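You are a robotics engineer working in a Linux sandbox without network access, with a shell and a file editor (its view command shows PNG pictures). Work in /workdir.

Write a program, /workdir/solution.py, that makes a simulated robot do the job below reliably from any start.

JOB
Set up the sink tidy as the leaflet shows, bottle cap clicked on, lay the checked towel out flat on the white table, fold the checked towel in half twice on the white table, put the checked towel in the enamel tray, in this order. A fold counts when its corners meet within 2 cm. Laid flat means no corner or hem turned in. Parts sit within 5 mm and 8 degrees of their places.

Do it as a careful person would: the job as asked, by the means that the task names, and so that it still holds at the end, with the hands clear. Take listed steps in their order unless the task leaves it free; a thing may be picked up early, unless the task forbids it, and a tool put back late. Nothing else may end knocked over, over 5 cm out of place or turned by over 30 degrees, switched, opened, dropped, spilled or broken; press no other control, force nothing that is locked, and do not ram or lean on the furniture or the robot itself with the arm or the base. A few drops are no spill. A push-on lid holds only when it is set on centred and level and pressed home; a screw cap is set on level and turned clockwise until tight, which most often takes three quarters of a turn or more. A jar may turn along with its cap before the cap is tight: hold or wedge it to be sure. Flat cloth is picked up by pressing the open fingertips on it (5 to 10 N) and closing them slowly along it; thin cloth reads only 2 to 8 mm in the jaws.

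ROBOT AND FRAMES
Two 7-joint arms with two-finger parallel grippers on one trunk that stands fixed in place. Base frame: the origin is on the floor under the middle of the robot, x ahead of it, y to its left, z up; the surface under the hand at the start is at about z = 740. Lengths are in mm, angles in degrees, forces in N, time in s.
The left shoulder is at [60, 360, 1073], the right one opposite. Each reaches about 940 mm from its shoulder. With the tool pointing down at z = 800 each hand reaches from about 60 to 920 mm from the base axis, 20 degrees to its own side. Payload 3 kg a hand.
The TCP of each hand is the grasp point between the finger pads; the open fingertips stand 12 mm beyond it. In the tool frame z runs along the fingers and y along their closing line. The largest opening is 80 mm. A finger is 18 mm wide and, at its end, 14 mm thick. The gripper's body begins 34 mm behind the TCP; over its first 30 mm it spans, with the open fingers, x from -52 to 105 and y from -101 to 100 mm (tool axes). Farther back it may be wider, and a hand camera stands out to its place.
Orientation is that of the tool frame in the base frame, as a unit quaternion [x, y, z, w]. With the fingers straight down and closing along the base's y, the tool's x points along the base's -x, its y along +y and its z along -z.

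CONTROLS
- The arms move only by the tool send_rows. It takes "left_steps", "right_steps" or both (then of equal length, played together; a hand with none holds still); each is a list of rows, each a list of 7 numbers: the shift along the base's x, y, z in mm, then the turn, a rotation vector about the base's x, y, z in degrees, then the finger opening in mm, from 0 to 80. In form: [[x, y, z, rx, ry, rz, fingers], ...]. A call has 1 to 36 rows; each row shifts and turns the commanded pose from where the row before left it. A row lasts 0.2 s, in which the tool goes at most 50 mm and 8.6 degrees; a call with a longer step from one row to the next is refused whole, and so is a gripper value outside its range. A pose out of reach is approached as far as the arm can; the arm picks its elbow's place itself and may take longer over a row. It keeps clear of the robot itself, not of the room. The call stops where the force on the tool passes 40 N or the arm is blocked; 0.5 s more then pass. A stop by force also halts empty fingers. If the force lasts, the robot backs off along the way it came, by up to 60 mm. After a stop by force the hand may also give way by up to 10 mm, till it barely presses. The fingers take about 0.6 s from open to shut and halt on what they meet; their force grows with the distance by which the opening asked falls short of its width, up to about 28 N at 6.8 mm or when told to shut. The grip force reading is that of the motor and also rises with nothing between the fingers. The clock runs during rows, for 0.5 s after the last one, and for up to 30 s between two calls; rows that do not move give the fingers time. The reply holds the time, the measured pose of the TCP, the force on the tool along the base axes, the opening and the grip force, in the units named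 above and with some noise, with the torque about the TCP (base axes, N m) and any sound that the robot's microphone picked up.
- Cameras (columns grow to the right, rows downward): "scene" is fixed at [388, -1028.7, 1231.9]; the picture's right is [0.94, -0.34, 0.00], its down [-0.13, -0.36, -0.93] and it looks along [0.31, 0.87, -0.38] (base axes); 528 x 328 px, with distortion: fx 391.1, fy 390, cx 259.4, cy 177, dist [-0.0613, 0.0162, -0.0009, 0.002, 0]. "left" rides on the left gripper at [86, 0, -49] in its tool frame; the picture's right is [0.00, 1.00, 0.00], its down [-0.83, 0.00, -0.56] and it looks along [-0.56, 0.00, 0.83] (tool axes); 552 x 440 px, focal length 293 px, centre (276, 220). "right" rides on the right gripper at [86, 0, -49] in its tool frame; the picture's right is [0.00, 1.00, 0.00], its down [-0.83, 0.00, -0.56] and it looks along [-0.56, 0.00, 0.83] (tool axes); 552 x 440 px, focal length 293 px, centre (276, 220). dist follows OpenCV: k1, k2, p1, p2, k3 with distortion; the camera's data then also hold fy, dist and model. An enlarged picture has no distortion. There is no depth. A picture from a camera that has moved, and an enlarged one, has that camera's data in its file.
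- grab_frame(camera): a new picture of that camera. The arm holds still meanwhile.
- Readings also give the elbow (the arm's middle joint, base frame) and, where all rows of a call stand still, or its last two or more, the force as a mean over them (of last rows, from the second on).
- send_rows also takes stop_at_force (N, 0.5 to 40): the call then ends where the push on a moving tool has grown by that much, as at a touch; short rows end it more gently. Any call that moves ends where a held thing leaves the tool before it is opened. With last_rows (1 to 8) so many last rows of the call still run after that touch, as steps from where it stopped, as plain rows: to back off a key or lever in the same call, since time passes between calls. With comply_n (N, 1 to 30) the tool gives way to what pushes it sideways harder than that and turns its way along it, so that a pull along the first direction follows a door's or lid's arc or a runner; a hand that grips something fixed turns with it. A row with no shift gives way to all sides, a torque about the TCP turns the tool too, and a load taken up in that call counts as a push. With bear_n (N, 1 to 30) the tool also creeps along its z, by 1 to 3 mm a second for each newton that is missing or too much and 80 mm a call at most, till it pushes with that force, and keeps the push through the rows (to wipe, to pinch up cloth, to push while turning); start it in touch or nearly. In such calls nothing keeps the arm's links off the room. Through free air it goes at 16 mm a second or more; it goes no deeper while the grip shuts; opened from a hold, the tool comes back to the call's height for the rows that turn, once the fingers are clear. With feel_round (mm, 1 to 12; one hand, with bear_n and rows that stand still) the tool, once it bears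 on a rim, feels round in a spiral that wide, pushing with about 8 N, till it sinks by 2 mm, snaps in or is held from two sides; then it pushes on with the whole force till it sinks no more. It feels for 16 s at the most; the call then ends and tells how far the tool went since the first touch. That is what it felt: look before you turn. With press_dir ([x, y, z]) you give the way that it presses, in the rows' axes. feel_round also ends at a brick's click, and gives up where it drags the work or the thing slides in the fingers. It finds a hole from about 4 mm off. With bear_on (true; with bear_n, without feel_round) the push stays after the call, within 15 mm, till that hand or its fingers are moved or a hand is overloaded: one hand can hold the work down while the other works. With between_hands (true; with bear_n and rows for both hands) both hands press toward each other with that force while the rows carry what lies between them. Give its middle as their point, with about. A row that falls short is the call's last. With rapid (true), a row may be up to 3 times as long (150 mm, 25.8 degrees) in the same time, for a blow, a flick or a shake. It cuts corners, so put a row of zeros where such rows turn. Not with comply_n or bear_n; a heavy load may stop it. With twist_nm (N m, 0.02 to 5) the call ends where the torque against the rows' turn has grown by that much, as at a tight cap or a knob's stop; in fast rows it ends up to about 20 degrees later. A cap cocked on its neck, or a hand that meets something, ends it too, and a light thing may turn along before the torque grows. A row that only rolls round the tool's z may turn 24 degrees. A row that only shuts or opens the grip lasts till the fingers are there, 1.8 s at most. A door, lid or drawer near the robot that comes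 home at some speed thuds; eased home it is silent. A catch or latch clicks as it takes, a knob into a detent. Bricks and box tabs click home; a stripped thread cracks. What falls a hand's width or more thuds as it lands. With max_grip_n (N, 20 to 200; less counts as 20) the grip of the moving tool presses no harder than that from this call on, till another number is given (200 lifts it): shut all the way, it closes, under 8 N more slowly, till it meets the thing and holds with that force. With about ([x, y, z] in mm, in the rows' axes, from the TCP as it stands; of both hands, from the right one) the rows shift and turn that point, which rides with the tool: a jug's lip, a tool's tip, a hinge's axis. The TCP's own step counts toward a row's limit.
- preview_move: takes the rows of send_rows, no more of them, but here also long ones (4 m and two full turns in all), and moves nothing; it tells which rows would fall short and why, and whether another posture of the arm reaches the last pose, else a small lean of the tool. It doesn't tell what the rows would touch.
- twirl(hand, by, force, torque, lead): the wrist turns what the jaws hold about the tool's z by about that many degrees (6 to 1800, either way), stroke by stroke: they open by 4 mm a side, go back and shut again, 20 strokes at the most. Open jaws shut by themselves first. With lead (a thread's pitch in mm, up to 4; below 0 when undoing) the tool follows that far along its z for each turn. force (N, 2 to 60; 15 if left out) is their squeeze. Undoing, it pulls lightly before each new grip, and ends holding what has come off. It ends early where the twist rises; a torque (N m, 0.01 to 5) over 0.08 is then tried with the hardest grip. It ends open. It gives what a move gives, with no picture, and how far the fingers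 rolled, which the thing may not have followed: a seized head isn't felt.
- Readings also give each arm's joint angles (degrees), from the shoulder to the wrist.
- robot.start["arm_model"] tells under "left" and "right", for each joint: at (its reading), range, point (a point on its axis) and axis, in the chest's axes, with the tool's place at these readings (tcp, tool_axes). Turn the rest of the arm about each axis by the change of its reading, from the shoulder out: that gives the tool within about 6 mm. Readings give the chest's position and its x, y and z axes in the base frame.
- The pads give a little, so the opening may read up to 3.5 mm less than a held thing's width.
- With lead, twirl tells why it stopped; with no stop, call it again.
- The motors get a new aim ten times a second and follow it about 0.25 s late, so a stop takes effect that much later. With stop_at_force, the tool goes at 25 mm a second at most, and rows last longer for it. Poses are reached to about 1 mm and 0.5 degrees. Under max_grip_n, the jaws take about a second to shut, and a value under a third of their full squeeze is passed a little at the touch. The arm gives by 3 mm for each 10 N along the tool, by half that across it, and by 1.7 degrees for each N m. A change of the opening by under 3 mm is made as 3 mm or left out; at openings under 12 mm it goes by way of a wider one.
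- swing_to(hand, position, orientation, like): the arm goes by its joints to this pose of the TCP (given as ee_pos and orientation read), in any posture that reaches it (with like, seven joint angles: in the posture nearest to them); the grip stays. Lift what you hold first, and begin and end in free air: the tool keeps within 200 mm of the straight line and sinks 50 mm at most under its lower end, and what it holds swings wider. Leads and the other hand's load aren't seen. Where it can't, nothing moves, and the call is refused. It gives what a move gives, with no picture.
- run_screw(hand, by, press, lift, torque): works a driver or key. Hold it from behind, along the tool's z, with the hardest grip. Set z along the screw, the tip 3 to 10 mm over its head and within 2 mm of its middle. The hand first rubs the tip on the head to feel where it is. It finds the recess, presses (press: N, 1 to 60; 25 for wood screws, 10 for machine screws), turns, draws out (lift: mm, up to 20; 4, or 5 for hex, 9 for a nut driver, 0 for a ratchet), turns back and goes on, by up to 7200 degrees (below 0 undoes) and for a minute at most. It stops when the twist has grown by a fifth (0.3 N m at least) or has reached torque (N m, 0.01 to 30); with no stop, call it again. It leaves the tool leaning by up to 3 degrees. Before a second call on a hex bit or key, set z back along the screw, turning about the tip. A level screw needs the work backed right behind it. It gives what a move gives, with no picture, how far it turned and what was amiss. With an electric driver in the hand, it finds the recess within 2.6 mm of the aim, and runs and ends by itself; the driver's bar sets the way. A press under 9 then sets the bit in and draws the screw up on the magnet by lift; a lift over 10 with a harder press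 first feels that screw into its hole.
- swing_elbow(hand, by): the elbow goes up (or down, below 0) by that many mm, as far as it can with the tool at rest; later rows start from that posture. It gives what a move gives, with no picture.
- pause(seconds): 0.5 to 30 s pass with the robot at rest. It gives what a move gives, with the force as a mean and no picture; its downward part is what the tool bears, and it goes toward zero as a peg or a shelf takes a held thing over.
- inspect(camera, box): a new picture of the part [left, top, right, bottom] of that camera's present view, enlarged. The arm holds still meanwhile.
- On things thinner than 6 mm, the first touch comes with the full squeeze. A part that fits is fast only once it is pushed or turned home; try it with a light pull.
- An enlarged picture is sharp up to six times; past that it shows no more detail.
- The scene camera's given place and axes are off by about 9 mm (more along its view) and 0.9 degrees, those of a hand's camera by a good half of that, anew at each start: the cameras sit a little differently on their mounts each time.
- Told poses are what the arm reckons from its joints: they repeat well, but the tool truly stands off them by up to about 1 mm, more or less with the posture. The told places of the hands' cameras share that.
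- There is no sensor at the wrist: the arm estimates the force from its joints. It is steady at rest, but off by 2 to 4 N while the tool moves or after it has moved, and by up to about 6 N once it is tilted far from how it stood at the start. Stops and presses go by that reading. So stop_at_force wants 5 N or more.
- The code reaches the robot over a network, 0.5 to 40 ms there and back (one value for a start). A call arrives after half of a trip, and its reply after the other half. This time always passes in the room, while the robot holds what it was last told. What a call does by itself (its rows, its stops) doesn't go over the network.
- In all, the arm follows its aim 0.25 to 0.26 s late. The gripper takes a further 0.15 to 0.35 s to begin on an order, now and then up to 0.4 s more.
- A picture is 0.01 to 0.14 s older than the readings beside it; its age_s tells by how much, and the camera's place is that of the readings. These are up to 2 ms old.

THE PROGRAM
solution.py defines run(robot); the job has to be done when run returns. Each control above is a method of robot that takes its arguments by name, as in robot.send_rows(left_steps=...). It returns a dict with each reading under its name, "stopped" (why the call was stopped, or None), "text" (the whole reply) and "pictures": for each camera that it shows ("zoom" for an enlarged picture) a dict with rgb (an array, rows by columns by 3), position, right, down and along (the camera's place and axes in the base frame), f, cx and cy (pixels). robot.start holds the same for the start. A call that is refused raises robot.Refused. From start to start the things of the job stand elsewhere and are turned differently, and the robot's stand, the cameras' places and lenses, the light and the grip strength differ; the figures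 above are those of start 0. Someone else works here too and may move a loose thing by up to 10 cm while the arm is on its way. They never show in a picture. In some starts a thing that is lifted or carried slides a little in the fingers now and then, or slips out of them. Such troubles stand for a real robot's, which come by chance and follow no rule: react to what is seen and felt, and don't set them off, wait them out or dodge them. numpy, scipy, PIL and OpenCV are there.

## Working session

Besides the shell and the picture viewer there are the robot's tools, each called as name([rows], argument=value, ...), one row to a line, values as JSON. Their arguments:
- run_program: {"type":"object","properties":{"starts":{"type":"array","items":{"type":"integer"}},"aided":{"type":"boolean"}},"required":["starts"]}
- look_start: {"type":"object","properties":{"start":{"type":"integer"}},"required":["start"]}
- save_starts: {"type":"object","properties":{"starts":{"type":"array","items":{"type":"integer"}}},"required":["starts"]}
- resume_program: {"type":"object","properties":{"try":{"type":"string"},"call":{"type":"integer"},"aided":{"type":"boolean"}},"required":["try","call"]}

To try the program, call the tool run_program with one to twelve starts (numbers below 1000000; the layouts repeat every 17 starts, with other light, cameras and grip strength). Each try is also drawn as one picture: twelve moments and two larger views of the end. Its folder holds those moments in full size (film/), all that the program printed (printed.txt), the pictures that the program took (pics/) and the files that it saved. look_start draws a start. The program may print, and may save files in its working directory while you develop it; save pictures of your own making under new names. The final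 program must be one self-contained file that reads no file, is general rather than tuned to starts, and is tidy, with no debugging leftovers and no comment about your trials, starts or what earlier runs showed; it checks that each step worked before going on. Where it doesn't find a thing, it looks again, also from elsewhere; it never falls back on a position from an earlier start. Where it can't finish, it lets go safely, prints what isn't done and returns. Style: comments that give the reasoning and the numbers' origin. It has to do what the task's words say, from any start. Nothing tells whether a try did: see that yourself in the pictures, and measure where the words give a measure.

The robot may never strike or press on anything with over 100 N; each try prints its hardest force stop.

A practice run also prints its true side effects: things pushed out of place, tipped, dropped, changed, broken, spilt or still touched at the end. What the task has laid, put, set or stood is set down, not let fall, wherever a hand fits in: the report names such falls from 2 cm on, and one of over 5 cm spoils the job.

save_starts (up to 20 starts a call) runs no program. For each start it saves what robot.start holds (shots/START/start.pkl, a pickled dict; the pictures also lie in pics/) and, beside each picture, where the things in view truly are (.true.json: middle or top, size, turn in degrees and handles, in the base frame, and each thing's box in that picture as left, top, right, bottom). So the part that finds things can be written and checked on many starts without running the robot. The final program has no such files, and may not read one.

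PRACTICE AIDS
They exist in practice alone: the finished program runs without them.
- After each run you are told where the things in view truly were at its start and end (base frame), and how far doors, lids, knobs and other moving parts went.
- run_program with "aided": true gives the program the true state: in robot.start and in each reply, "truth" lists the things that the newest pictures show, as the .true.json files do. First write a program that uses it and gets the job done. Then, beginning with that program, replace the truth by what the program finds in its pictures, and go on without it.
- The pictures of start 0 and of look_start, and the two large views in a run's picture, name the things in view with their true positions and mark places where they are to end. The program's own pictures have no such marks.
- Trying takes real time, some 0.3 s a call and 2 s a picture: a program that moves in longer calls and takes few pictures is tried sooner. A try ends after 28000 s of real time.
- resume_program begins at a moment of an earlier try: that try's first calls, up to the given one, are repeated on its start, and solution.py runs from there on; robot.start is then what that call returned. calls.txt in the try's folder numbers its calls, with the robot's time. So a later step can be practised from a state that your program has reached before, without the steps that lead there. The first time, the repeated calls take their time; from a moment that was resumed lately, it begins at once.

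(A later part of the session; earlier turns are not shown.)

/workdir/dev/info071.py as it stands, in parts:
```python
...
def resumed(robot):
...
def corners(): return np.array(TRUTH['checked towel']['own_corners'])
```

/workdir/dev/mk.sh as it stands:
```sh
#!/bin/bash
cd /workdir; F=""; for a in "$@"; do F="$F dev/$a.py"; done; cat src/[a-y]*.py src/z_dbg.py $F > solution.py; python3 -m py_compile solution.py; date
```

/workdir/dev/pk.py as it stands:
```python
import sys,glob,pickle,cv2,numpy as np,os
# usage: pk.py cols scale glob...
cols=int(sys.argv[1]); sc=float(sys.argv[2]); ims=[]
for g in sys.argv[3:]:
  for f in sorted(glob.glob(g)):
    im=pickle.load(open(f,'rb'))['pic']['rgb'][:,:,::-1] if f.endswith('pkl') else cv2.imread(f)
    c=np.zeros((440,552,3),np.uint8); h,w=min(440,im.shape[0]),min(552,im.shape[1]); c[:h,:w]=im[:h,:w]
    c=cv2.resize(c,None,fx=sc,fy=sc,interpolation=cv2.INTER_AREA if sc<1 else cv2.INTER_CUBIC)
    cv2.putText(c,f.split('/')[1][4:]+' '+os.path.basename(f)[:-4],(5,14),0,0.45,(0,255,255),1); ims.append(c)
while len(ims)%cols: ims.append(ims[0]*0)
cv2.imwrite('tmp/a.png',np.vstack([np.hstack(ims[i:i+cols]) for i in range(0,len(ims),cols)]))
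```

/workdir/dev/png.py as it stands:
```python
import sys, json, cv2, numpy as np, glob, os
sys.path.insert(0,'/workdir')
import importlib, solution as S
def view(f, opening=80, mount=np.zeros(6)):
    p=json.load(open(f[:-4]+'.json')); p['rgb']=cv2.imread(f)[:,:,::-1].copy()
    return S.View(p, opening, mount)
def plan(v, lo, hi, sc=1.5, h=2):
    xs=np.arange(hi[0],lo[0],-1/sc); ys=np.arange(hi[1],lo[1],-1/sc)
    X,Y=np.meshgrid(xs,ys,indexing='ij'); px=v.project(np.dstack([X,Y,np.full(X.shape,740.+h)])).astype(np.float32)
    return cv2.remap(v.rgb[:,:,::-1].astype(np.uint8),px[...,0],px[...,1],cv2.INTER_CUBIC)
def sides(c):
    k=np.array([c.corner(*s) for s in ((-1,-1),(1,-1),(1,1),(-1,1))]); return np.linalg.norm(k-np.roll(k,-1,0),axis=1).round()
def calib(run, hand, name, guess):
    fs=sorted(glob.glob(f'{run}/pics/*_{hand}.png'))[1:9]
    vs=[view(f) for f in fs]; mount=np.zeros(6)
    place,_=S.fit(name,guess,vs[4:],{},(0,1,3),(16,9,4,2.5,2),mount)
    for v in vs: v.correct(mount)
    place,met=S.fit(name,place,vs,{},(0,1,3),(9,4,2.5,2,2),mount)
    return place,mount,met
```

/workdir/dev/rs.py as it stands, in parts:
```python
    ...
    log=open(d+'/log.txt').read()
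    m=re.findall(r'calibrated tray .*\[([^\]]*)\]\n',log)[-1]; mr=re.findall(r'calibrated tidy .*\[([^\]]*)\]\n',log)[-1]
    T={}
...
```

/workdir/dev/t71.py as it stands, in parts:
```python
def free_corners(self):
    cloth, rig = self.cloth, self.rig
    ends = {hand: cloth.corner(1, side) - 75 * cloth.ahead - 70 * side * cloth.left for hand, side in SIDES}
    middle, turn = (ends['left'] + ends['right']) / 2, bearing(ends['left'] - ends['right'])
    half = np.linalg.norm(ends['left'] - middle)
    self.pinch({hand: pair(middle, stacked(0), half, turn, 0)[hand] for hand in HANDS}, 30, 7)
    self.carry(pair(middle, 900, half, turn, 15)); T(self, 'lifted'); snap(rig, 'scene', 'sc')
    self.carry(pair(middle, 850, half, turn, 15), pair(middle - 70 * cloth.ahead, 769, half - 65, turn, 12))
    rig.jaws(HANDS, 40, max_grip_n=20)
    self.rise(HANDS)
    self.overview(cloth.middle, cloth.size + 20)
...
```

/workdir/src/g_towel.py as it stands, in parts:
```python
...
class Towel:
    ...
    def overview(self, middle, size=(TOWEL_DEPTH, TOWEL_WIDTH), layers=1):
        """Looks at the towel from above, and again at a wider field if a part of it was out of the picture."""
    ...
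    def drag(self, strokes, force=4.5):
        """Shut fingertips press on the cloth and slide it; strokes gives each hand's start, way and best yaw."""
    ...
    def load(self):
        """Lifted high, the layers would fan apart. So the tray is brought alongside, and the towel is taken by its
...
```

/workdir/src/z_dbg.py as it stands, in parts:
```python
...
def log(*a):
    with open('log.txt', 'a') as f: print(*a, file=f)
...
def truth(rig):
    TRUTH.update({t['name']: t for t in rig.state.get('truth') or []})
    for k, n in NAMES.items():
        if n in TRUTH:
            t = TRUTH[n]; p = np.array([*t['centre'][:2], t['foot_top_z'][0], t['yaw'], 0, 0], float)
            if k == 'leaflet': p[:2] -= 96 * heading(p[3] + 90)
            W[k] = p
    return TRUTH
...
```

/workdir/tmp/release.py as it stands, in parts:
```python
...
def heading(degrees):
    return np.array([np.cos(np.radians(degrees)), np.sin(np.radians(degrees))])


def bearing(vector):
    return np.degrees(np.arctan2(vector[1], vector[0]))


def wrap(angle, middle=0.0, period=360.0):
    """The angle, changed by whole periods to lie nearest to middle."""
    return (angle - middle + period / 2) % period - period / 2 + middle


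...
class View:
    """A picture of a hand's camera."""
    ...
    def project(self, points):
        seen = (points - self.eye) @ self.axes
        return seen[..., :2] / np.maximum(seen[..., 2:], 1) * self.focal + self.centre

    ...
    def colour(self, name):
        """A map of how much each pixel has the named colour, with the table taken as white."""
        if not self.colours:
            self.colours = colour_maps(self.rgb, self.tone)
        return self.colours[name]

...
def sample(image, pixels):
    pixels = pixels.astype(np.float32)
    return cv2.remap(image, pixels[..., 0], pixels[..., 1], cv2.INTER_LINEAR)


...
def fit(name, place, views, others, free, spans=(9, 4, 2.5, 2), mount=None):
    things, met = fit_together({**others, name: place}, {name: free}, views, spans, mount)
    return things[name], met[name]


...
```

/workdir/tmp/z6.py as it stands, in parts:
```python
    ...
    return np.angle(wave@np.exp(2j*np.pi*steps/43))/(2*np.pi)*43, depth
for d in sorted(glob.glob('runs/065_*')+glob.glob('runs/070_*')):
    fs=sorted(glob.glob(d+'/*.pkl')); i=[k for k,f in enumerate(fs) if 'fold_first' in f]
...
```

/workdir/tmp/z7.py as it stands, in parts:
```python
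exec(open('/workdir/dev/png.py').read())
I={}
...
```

resume_program(try="071_start107", call=228, aided=true)

```text
start 107: the program ran to its end; ended at 553 s after 46 calls; force stops 1, the hardest at 40 N; side effects: none; picture: runs/072_start107/film.png
truly, at the start (base frame, mm): sink tidy middle [578.0, -408.0, 756.0], turned -125.0 degrees; dish sponge middle [714.0, -125.0, 769.0], turned -77.0 degrees; brush cup middle [398.0, -261.0, 773.0], turned -160.0 degrees; pot brush middle [499.0, -164.0, 790.0], turned -48.0 degrees; soap bottle middle [594.0, -224.0, 797.0], turned 150.0 degrees; bottle cap middle [346.0, -396.0, 753.0], turned 93.0 degrees; checked towel middle [568.0, 117.0, 753.0], its own corners [[387.0, 52.0, 741.0], [702.0, -34.0, 741.0], [747.0, 177.0, 747.0], [433.0, 268.0, 741.0]], 39% lying open; white table top [675.0, 70.0, 740.0], turned 90.0 degrees; towel tray top [567.0, 452.0, 744.0], turned -97.0 degrees; enamel tray middle [567.0, 452.0, 754.0], turned -97.0 degrees; sink tidy leaflet middle [869.0, -265.0, 873.0], turned -87.0 degrees
truly, at the end (base frame, mm): sink tidy middle [578.0, -408.0, 756.0], turned -125.0 degrees; dish sponge middle [608.0, -431.0, 775.0], turned -125.0 degrees; brush cup middle [588.0, -367.0, 779.0], turned 155.0 degrees; pot brush middle [587.0, -367.0, 800.0], turned -54.0 degrees; soap bottle middle [543.0, -431.0, 803.0], turned -125.0 degrees; bottle cap middle [543.0, -431.0, 860.0], turned 87.0 degrees; checked towel middle [450.0, 328.0, 748.0], its own corners [[373.0, 199.0, 747.0], [371.0, 203.0, 745.0], [377.0, 199.0, 753.0], [372.0, 199.0, 749.0]], 26% lying open; white table top [675.0, 70.0, 740.0], turned 90.0 degrees; towel tray top [444.0, 314.0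, 744.0], turned -176.0 degrees; enamel tray middle [444.0, 314.0, 754.0], turned -176.0 degrees
before 13 [[2, -3, 1], [2, -9, 4], [3, -3, 12]]; load 18 [[2, -3], [-2, 11], [2, -3]]; load 18 [[2, -3, 2], [2, -3, 5], [-2, 11, 12]]; _out 11 [[2, -4], [6, -4], [1, -4]]; even 11 [[2, -4, 2], [1, -4, 4], [6, -4, 8]];
```

resume_program(try="071_start108", call=244, aided=true)

```text
start 108: the program crashed; ended at 524 s after 25 calls; force stops 0; side effects: red towel is still touched; picture: runs/073_start108/film.png
truly, at the start (base frame, mm): sink tidy middle [513.0, -355.0, 756.0], turned 58.0 degrees; dish sponge middle [580.0, -150.0, 769.0], turned -112.0 degrees; brush cup middle [467.0, -193.0, 773.0], turned 142.0 degrees; pot brush middle [305.0, -273.0, 790.0], turned 16.0 degrees; soap bottle middle [678.0, -315.0, 797.0], turned 2.0 degrees; bottle cap middle [367.0, -187.0, 753.0], turned -106.0 degrees; checked towel middle [499.0, 157.0, 751.0], its own corners [[341.0, 42.0, 741.0], [667.0, 41.0, 741.0], [658.0, 255.0, 741.0], [327.0, 262.0, 741.0]], 43% lying open; white table top [625.0, 70.0, 740.0], turned 90.0 degrees; towel tray top [478.0, 461.0, 744.0], turned -69.0 degrees; sink tidy leaflet middle [842.0, -181.0, 873.0], turned -84.0 degrees; enamel tray middle [478.0, 461.0, 754.0], turned -69.0 degrees
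truly, at the end (base frame, mm): sink tidy middle [514.0, -355.0, 756.0], turned 58.0 degrees; dish sponge middle [483.0, -336.0, 775.0], turned 58.0 degrees; brush cup middle [507.0, -396.0, 779.0], turned 90.0 degrees; pot brush middle [506.0, -396.0, 800.0], turned -6.0 degrees; soap bottle middle [548.0, -329.0, 803.0], turned 58.0 degrees; bottle cap middle [548.0, -329.0, 860.0], turned -128.0 degrees; checked towel middle [481.0, 124.0, 743.0], its own corners [[317.0, -140.0, 741.0], [658.0, -117.0, 743.0], [612.0, 274.0, 741.0], [308.0, 326.0, 741.0]], 88% lying open; white table top [625.0, 70.0, 740.0], turned 90.0 degrees; towel tray top [478.0, 570.0, 744.0], turned -69.0 degrees; sink tidy leaflet middle [842.0, -181.0, 873.0], turned -84.0 degrees; enamel tray middle [478.0, 570.0, 754.0], turned -69.0 degrees; dishwasher sump leaflet middle [814.0, -190.0, 528.0], turned -90.0 degrees
Traceback (most recent call last):
  File "solution.py", line 2010, in run
    free_corners(towel); print('freed', sides(corners()), end='; ')
    ~~~~~~~~~~~~^^^^^^^
  File "solution.py", line 1991, in free_corners
    self.pinch({hand: pair(middle, stacked(0), half, turn, 0)[hand] for hand in HANDS}, 30, 7)
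    ~~~~~~~~~~^^^^^^^^^^^^^^^^^^^^^^^^^^^^^^^^^^^^^^^^^^^^^^^^^^^^^^^^^^^^^^^^^^^^^^^^^^^^^^^^
  File "solution.py", line 1509, in pinch
    raise Slip('the towel could not be pinched up')
<run_path>.Slip: the towel could not be pinched up
```

```bash
cd /workdir; ls -d runs/07[2-9]*; for d in runs/07[2-9]*; do cat $d/log.txt | grep -v "trim\|confirm" | cut -c1-190; done
```

```text
runs/072_start107
runs/073_start108
  [452] towel run [[381, -158, 742], [379, -155, 741], [382, -158, 753], [381, -164, 745]] 769.0 0.27 sides [4, 13, 10, 7] spread 13 w 80.1 79.5
   cloth 43322 24 True [178. 264.] 2 [[381, -163], [547, -164], [542, 86], [369, 87]]
    tray 1.92 [564, 510, 740, 83, 0, 0] 1.92 [564, 510, 740, 263, 0, 0] 0.39 [567, 535, 740, 83, 0, 0]
   err tray [-0.1, -0.4, -0.2]
   rim 2.8
   STOP stopped in row 2 (left hand): the force on the tool passed its limit at 40 N (the readings [[331.0, 297.0, 769.0, -87.0, 5.0, -18.0]]
   tray [445.0, 307.0, 740.0, -176.0, 0.0, 0.0] [444.0, 307.0, 740.0, -177.0, 0.0, 0.0]
   bear 8 [[3.5], [5.5], [8.3]] [750.8]
   tube 16 8.1
   dragged 3.1
  [528] towel load [[374, 200, 747], [372, 203, 745], [370, 214, 757], [374, 200, 750]] 771.0 0.27 sides [4, 16, 16, 3] spread 18 w 80.1 79.5
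   cloth 47488 23 True [184. 270.] 3 [[375, 200], [538, 206], [528, 461], [354, 456]]
   lag 16.9 3.6
   bear 2.5 [[2.8]] [761.2]
   top 2.5
  [553] towel even_out [[373, 199, 747], [371, 203, 745], [377, 199, 753], [372, 199, 749]] 773.0 0.26 sides [5, 11, 6, 2] spread 11 w 79.8 79.5
   cloth 43206 24 True [190. 257.] 5 [[375, 198], [541, 205], [526, 460], [348, 442]]
   lag 3.6 0.0
  [479] towel run [[285, -132, 741], [639, -129, 743], [610, 293, 741], [288, 328, 741]] 757.0 0.94 sides [354, 423, 324, 460] spread 576 w 79.9 79.6
   cloth 166852 88 True [364. 488.] 0 [[286, -131], [638, -129], [637, 324], [282, 349]]
   bear 7 [[2.2, 4.3], [4.5, 6.7], [6.9, 6.6]] [750.0, 751.1]
   STOP stopped in row 3 (left hand): the held thing left the tool; the commanded pose is now the  [[562.0, 254.0, 770.0, -90.0, 0.0, 0.0], [563.0, -60.0, 770.0, 90.0, 0.0, -0.0]]
   held [0.0, 0.0]
   bear 9 [[4.5, 5.3], [7.3, 7.4]] [750.5, 750.5]
   STOP stopped in row 3 (right hand): the held thing left the tool; the commanded pose is now the [[559.0, 250.0, 770.0, -90.0, -0.0, 0.0], [561.0, -55.0, 770.0, 90.0, -0.0, 0.0]]
   held [1.4, 0.0]
   bear 11 [[7.1], [7.1], [11.1]] [748.8]
   STOP stopped in row 3 (right hand): the held thing left the tool; the commanded pose is now the [[558.0, -51.0, 769.0, 90.0, -0.0, -0.0]]
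   held [1.4, 0.0]
```

```bash
cd /workdir && sed -i "s/for hand in HANDS}, 30, 7)/for hand in HANDS}, 60, 8)/; s/- 75 \* cloth.ahead - 70 \* side/- 80 * cloth.ahead - 70 * side/" dev/t71.py && dev/mk.sh info071 t71
```

```text
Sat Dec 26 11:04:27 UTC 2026
```

resume_program(try="071_start108", call=244, aided=true)

```text
start 108: the program ran to its end; ended at 639 s after 71 calls; force stops 0; side effects: none; picture: runs/074_start108/film.png
truly, at the start (base frame, mm): sink tidy middle [513.0, -355.0, 756.0], turned 58.0 degrees; dish sponge middle [580.0, -150.0, 769.0], turned -112.0 degrees; brush cup middle [467.0, -193.0, 773.0], turned 142.0 degrees; pot brush middle [305.0, -273.0, 790.0], turned 16.0 degrees; soap bottle middle [678.0, -315.0, 797.0], turned 2.0 degrees; bottle cap middle [367.0, -187.0, 753.0], turned -106.0 degrees; checked towel middle [499.0, 157.0, 751.0], its own corners [[341.0, 42.0, 741.0], [667.0, 41.0, 741.0], [658.0, 255.0, 741.0], [327.0, 262.0, 741.0]], 43% lying open; white table top [625.0, 70.0, 740.0], turned 90.0 degrees; towel tray top [478.0, 461.0, 744.0], turned -69.0 degrees; sink tidy leaflet middle [842.0, -181.0, 873.0], turned -84.0 degrees; enamel tray middle [478.0, 461.0, 754.0], turned -69.0 degrees
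truly, at the end (base frame, mm): sink tidy middle [514.0, -355.0, 756.0], turned 58.0 degrees; dish sponge middle [483.0, -336.0, 775.0], turned 58.0 degrees; brush cup middle [507.0, -396.0, 779.0], turned 90.0 degrees; pot brush middle [506.0, -396.0, 800.0], turned -6.0 degrees; soap bottle middle [548.0, -329.0, 803.0], turned 58.0 degrees; bottle cap middle [548.0, -329.0, 860.0], turned -128.0 degrees; checked towel middle [557.0, 136.0, 743.0], its own corners [[566.0, -153.0, 741.0], [391.0, -77.0, 741.0], [495.0, 327.0, 742.0], [478.0, 341.0, 748.0]], 60% lying open; white table top [625.0, 70.0, 740.0], turned 90.0 degrees; towel tray top [478.0, 570.0, 744.0], turned -69.0 degrees
freed [123, 321, 175, 451]; False [191, 417, 23, 502]
```

```bash
cd /workdir; d=$(ls -d runs/07[2-9]* | tail -1); cat $d/log.txt | grep -v "trim\|confirm\|bear" | cut -c1-170; python3 dev/pk.py 4 0.7 "$d/*.pkl"
```

```text
  [479] towel run [[285, -132, 741], [639, -129, 743], [610, 293, 741], [288, 328, 741]] 757.0 0.94 sides [354, 423, 324, 460] spread 576 w 79.9 79.6
   cloth 167728 88 True [364. 489.] 0 [[285, -132], [638, -130], [637, 325], [283, 350]]
   held [2.2, 2.2]
  [498] towel lifted [[405, -136, 741], [575, -113, 809], [615, 275, 796], [388, 313, 741]] 905.0 0.47 sides [185, 390, 237, 449] spread 470 w 2.2 2.2
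  [513] towel free_corners [[408, -137, 741], [516, -79, 751], [546, 240, 762], [389, 314, 741]] 788.0 0.45 sides [123, 321, 175, 451] spread 451 w 79.9 79.9
   cloth 79950 28 True [197. 479.] 2 [[409, -137], [525, -121], [568, 297], [386, 335]]
  [539] towel draw_near [[408, -137, 741], [516, -79, 751], [546, 239, 762], [389, 314, 741]] 789.0 0.46 sides [123, 320, 175, 451] spread 451 w 79.9 79.6
   cloth 40845 15 False [ 96. 481.] 2 [[410, -136], [485, -128], [481, 339], [385, 338]]
  [542] towel draw_near [[408, -137, 741], [516, -79, 751], [546, 239, 762], [389, 314, 741]] 789.0 0.46 sides [123, 320, 175, 451] spread 451 w 79.9 79.6
   cloth 79964 30 False [188. 482.] 2 [[410, -136], [528, -120], [570, 300], [386, 339]]
  [544] towel draw_near [[408, -137, 741], [516, -79, 751], [546, 239, 762], [389, 314, 741]] 789.0 0.46 sides [123, 320, 175, 451] spread 451 w 79.9 79.6
   cloth 80893 24 True [202. 482.] 2 [[409, -137], [526, -121], [569, 300], [384, 338]]
   held [2.2, 2.5]
   stretch 244 [2.2, 2.4, 2.2, 2.6, 2.6, 2.9]
  [586] towel spread [[581, -161, 741], [411, -85, 741], [516, 319, 743], [493, 336, 744]] 769.0 0.58 sides [186, 417, 29, 505] spread 505 w 79.6 79.9
   cloth 102985 49 True [251. 533.] -2 [[412, -86], [657, -157], [675, 349], [519, 364]]
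  [608] towel smooth [[380, -153, 741], [229, -77, 700], [311, 327, 743], [287, 343, 743]] 763.0 0.58 sides [174, 414, 29, 505] spread 505 w 79.9 79.9
   cloth 98147 47 True [225. 539.] -1 [[262, -93], [456, -146], [456, 372], [313, 371]]
  [637] towel smooth [[566, -153, 741], [391, -77, 741], [495, 327, 742], [478, 341, 748]] 759.0 0.6 sides [191, 417, 23, 502] spread 502 w 79.9 79.9
   cloth 105674 47 False [257. 547.] -1 [[392, -78], [641, -145], [629, 389], [491, 376]]
  [639] towel smooth [[566, -153, 741], [391, -77, 741], [495, 327, 742], [478, 341, 748]] 759.0 0.6 sides [191, 417, 23, 502] spread 502 w 79.9 79.9
   cloth 105668 48 True [257. 548.] -1 [[392, -78], [644, -142], [628, 392], [490, 378]]
   flat? [260.0, 534.0, 139.0, 466.0] 48 105668
```

View /workdir/tmp/a.png

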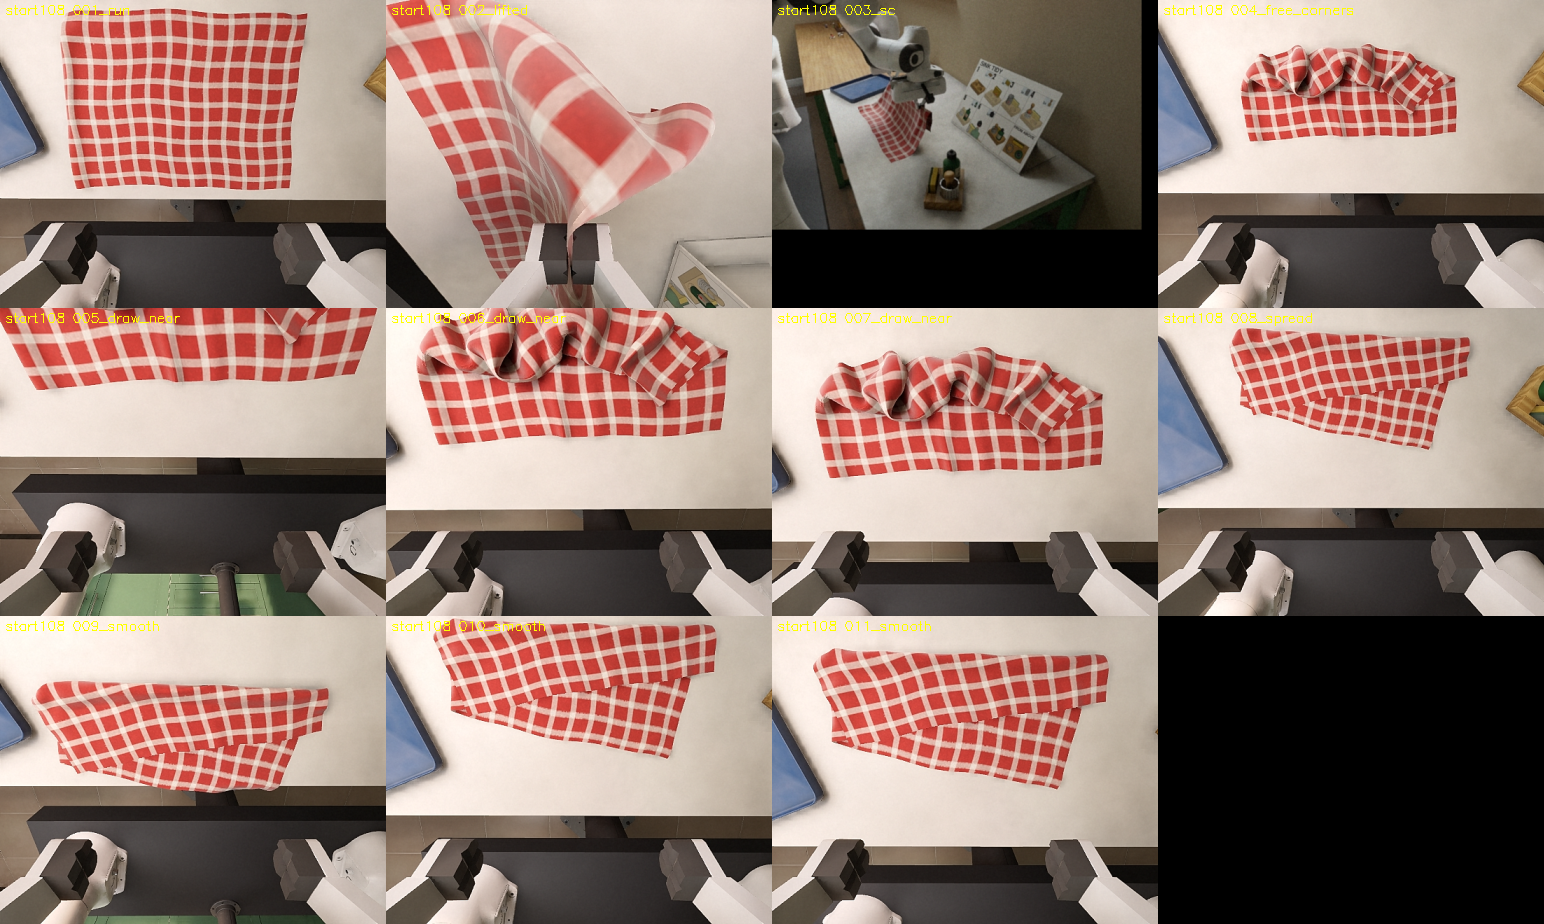

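```bash
cd /workdir && cat > dev/t72.py <<'EOF'
def run(robot):
    room, towel, s, stage = resumed(robot); rig = room.rig
    c = corners(); cloth = towel.overview(c[:, :2].mean(0))
    m = cloth.middle; side = 1
    towel.drag({'right': (m + 30 * cloth.ahead - 90 * side * cloth.left, -140 * side * cloth.left, 90)})
    cloth = towel.overview(m - 90 * side * cloth.left, (380, 520)); print('slid', sides(corners()), end='; ')
    for end in (1, -1):
        corner = cloth.corner(end, side)
        towel.drag({'left': (corner - 20 * end * cloth.ahead - 16 * side * cloth.left, np.array([0, m[1] + 250 * side - corner[1]]), -90)})
        cloth = towel.overview(m, (380, 560)); print('back', sides(corners()), end='; ')
EOF
dev/mk.sh info071 t72
```

```text
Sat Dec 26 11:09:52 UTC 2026
```

resume_program(try="071_start108", call=244, aided=true)

```text
start 108: the program ran to its end; ended at 554 s after 31 calls; force stops 1, the hardest at 40 N; side effects: none; picture: runs/075_start108/film.png
truly, at the start (base frame, mm): sink tidy middle [513.0, -355.0, 756.0], turned 58.0 degrees; dish sponge middle [580.0, -150.0, 769.0], turned -112.0 degrees; brush cup middle [467.0, -193.0, 773.0], turned 142.0 degrees; pot brush middle [305.0, -273.0, 790.0], turned 16.0 degrees; soap bottle middle [678.0, -315.0, 797.0], turned 2.0 degrees; bottle cap middle [367.0, -187.0, 753.0], turned -106.0 degrees; checked towel middle [499.0, 157.0, 751.0], its own corners [[341.0, 42.0, 741.0], [667.0, 41.0, 741.0], [658.0, 255.0, 741.0], [327.0, 262.0, 741.0]], 43% lying open; white table top [625.0, 70.0, 740.0], turned 90.0 degrees; towel tray top [478.0, 461.0, 744.0], turned -69.0 degrees; sink tidy leaflet middle [842.0, -181.0, 873.0], turned -84.0 degrees;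 enamel tray middle [478.0, 461.0, 754.0], turned -69.0 degrees
truly, at the end (base frame, mm): sink tidy middle [514.0, -355.0, 756.0], turned 58.0 degrees; dish sponge middle [483.0, -336.0, 775.0], turned 58.0 degrees; brush cup middle [507.0, -396.0, 779.0], turned 90.0 degrees; pot brush middle [506.0, -396.0, 800.0], turned -6.0 degrees; soap bottle middle [548.0, -329.0, 803.0], turned 58.0 degrees; bottle cap middle [548.0, -329.0, 860.0], turned -128.0 degrees; checked towel middle [504.0, 171.0, 742.0], its own corners [[336.0, -94.0, 741.0], [690.0, -77.0, 743.0], [641.0, 340.0, 741.0], [326.0, 347.0, 741.0]], 92% lying open; white table top [625.0, 70.0, 740.0], turned 90.0 degrees; towel tray top [478.0, 570.0, 744.0], turned -69.0 degrees
slid [354, 420, 320, 477]; back [354, 425, 305, 398]; back [354, 420, 315, 441];
```

```bash
cd /workdir; d=$(ls -d runs/07[2-9]* | tail -1); cat $d/log.txt | grep -v "trim\|confirm\|bear" | cut -c1-170; python3 dev/pk.py 4 0.7 "$d/*.pkl"
```

```text
  [479] towel run [[285, -132, 741], [639, -129, 743], [610, 293, 741], [288, 328, 741]] 757.0 0.94 sides [354, 423, 324, 460] spread 576 w 79.9 79.6
   cloth 167507 88 True [364. 489.] 0 [[286, -132], [638, -130], [638, 324], [283, 350]]
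  [503] towel run [[280, -259, 741], [634, -267, 743], [618, 153, 742], [304, 217, 741]] 757.0 0.93 sides [354, 420, 320, 477] spread 586 w 79.9 79.6
   cloth 168622 88 True [362. 497.] -3 [[281, -261], [633, -269], [648, 180], [306, 229]]
  [524] towel run [[377, -147, 741], [725, -82, 743], [621, 330, 742], [327, 248, 741]] 762.0 0.88 sides [354, 425, 305, 398] spread 536 w 79.6 79.6
   cloth 145023 71 False [347. 497.] 8 [[378, -147], [668, -91], [646, 362], [316, 265]]
  [526] towel run [[377, -147, 741], [725, -82, 743], [621, 330, 742], [327, 248, 741]] 762.0 0.88 sides [354, 425, 305, 398] spread 536 w 79.6 79.6
   cloth 154255 74 True [362. 484.] 10 [[378, -148], [724, -83], [646, 362], [315, 263]]
   STOP stopped in row 9 (left hand): the force on the tool passed its limit at 40 N (the readings [[338.0, 346.0, 756.0, 0.0, 20.0, 1.0]]
  [552] towel run [[336, -94, 741], [690, -77, 743], [641, 340, 741], [326, 347, 741]] 757.0 0.92 sides [354, 420, 315, 441] spread 559 w 79.9 79.6
   cloth 155024 88 False [352. 472.] 2 [[338, -94], [670, -78], [668, 373], [317, 362]]
  [554] towel run [[336, -94, 741], [690, -77, 743], [641, 340, 741], [326, 347, 741]] 757.0 0.92 sides [354, 420, 315, 441] spread 559 w 79.9 79.6
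   cloth 162205 88 True [363. 471.] 2 [[338, -95], [689, -78], [671, 373], [317, 362]]
```

View /workdir/tmp/a.png

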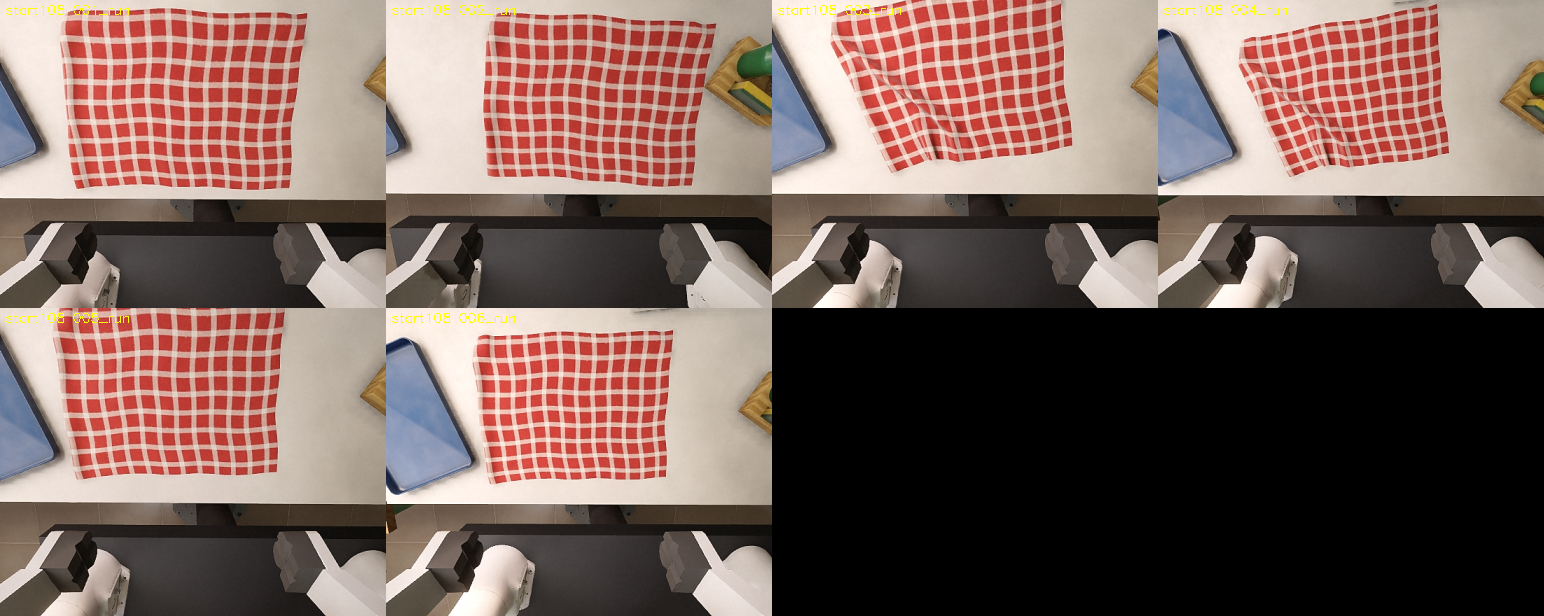

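```bash
cd /workdir && cat > tmp/z8.py <<'EOF'
exec(open('/workdir/dev/png.py').read())
import pickle,re
from scipy import ndimage
res=[]
for d in sorted(glob.glob('runs/065_*')+glob.glob('runs/070_*')):
    m=[l for l in open(d+'/log.txt') if 'calibrated tidy' in l][-1]
    mount=np.array(m[m.rindex('[')+1:m.rindex(']')].split(),float)
    for f in sorted(glob.glob(d+'/*read_label*.pkl')):
        P=pickle.load(open(f,'rb')); t=[x for x in P['truth'] if x['name']=='soap bottle']
        if not t or t[0]['tilt']>2: continue
        t=t[0]; v=S.View(P['pic'],80,mount); p=np.array([*t['centre'][:2],t['foot_top_z'][0],t['yaw'],0,0])
        p,met=S.fit('bottle',p,[v],{},(0,1),(5,2.5,2))
        if met<0.75: continue
        for end in (-1,1):
            a=t['yaw']-90+end*(65+np.arange(-14,14.1,0.5)); n=np.c_[S.heading(a).T,0*a]
            for h in (41,55,69):
                pts=p[:3]+26.5*n+[0,0,h]; tw=v.eye-pts; fc=(tw*n).sum(1)/np.linalg.norm(tw,axis=1)
                g=S.sample(v.colour('green'),v.project(pts)[None])[0]
                side=S.wrap(S.bearing(v.eye-p[:3])-a[28])*end
                if fc.min()>0.2 and g[:6].mean()<0.2 and g[-6:].mean()>0.8: res.append((end,h,side,(1-g).sum()*0.5-14.25,p[2]>743))
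r=np.array(res)
for end in (-1,1):
  for seat in (0,1):
    for h in (41,55,69):
        k=r[(r[:,0]==end)&(r[:,1]==h)&(r[:,4]==seat)]; print(end,seat,h,len(k),k[:,3].mean().round(1),k[:,3].std().round(1))
print(np.polyfit(r[:,2],r[:,3],1), (r[:,3]-np.polyval(np.polyfit(r[:,2],r[:,3],1),r[:,2])).std())
EOF
python3 tmp/z8.py
```

```text
-1 0 41 18 -1.5 0.8
-1 0 55 20 -1.7 1.0
-1 0 69 20 -2.0 0.9
-1 1 41 1 -0.6 0.0
-1 1 55 1 -2.5 0.0
-1 1 69 1 -3.0 0.0
1 0 41 16 -1.7 1.5
1 0 55 16 -2.0 1.4
1 0 69 16 -2.2 1.3
1 1 41 0 nan nan
1 1 55 0 nan nan
1 1 69 0 nan nan
[-0.04345187 -1.62895474] 0.7744342885303184
/workdir/tmp/z8.py:25: RuntimeWarning: Mean of empty slice.
  k=r[(r[:,0]==end)&(r[:,1]==h)&(r[:,4]==seat)]; print(end,seat,h,len(k),k[:,3].mean().round(1),k[:,3].std().round(1))
numpy/_core/_methods.py:144: RuntimeWarning: invalid value encountered in scalar divide
  ret = ret.dtype.type(ret / rcount)
numpy/_core/_methods.py:222: RuntimeWarning: Degrees of freedom <= 0 for slice
  ret = _var(a, axis=axis, dtype=dtype, out=out, ddof=ddof,
numpy/_core/_methods.py:180: RuntimeWarning: invalid value encountered in divide
  arrmean = um.true_divide(arrmean, div, out=arrmean,
numpy/_core/_methods.py:214: RuntimeWarning: invalid value encountered in scalar divide
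  ret = ret.dtype.type(ret / rcount)
```

```bash
cd /workdir && ls src dev && wc -l src/*.py && grep -n "label_yaw" -r src | head
```

```text
dev:
base.py
cl.py
cl2.py
clear.py
crop.py
drop.py
drop2.py
e1.py
e2.py
e3.py
e4.py
e5.py
e55.py
e56.py
e6.py
e7.py
e8.py
e9.py
ed.py
f1.py
f2.py
f3.py
f4.py
fl.py
fl2.py
fl3.py
g1.py
h0.py
h1.py
h2.py
h3.py
info055.py
info071.py
k0.py
k1.py
k2.py
k3.py
k4.py
lag.py
lag2.py
lag3.py
last.sh
lay2.py
layouts.py
ld.py
lib.py
m0.py
m1.py
mk.sh
mont.py
n1.py
n2.py
ng.py
o1.py
o2.py
o2r.py
o3.py
o3r.py
p1.py
p2.py
pin.py
pk.py
pm.py
png.py
q1.py
r.py
release.py
res.sh
rs.py
s1.py
s2.py
sim0.py
t1.py
t71.py
t72.py
tp.py
u1.py
u2.py
u3.py
u4.py
undef.py
v.py
v1.py
v2.py
w.py
w1.py
w2.py
w3.py
x1.py
x10.py
x11.py
x12.py
x2.py
x3.py
x4.py
x5.py
x6.py
x7.py
x8.py
x9.py

src:
a_head.py
b_rig.py
c1_shapes.py
c2_view.py
c3_find.py
c4_cloth.py
d_plan.py
e_room.py
f_tidy.py
g_towel.py
h_run.py
z_dbg.py
    66 src/a_head.py
   175 src/b_rig.py
   143 src/c1_shapes.py
   164 src/c2_view.py
   216 src/c3_find.py
    70 src/c4_cloth.py
    72 src/d_plan.py
   185 src/e_room.py
   295 src/f_tidy.py
   511 src/g_towel.py
    22 src/h_run.py
    55 src/z_dbg.py
  1974 total
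src/c3_find.py:120:def label_yaw(place, views, others):
src/f_tidy.py:65:            room.things['bottle'][3], lead = label_yaw(room.things['bottle'], views, room.others('bottle'))
```

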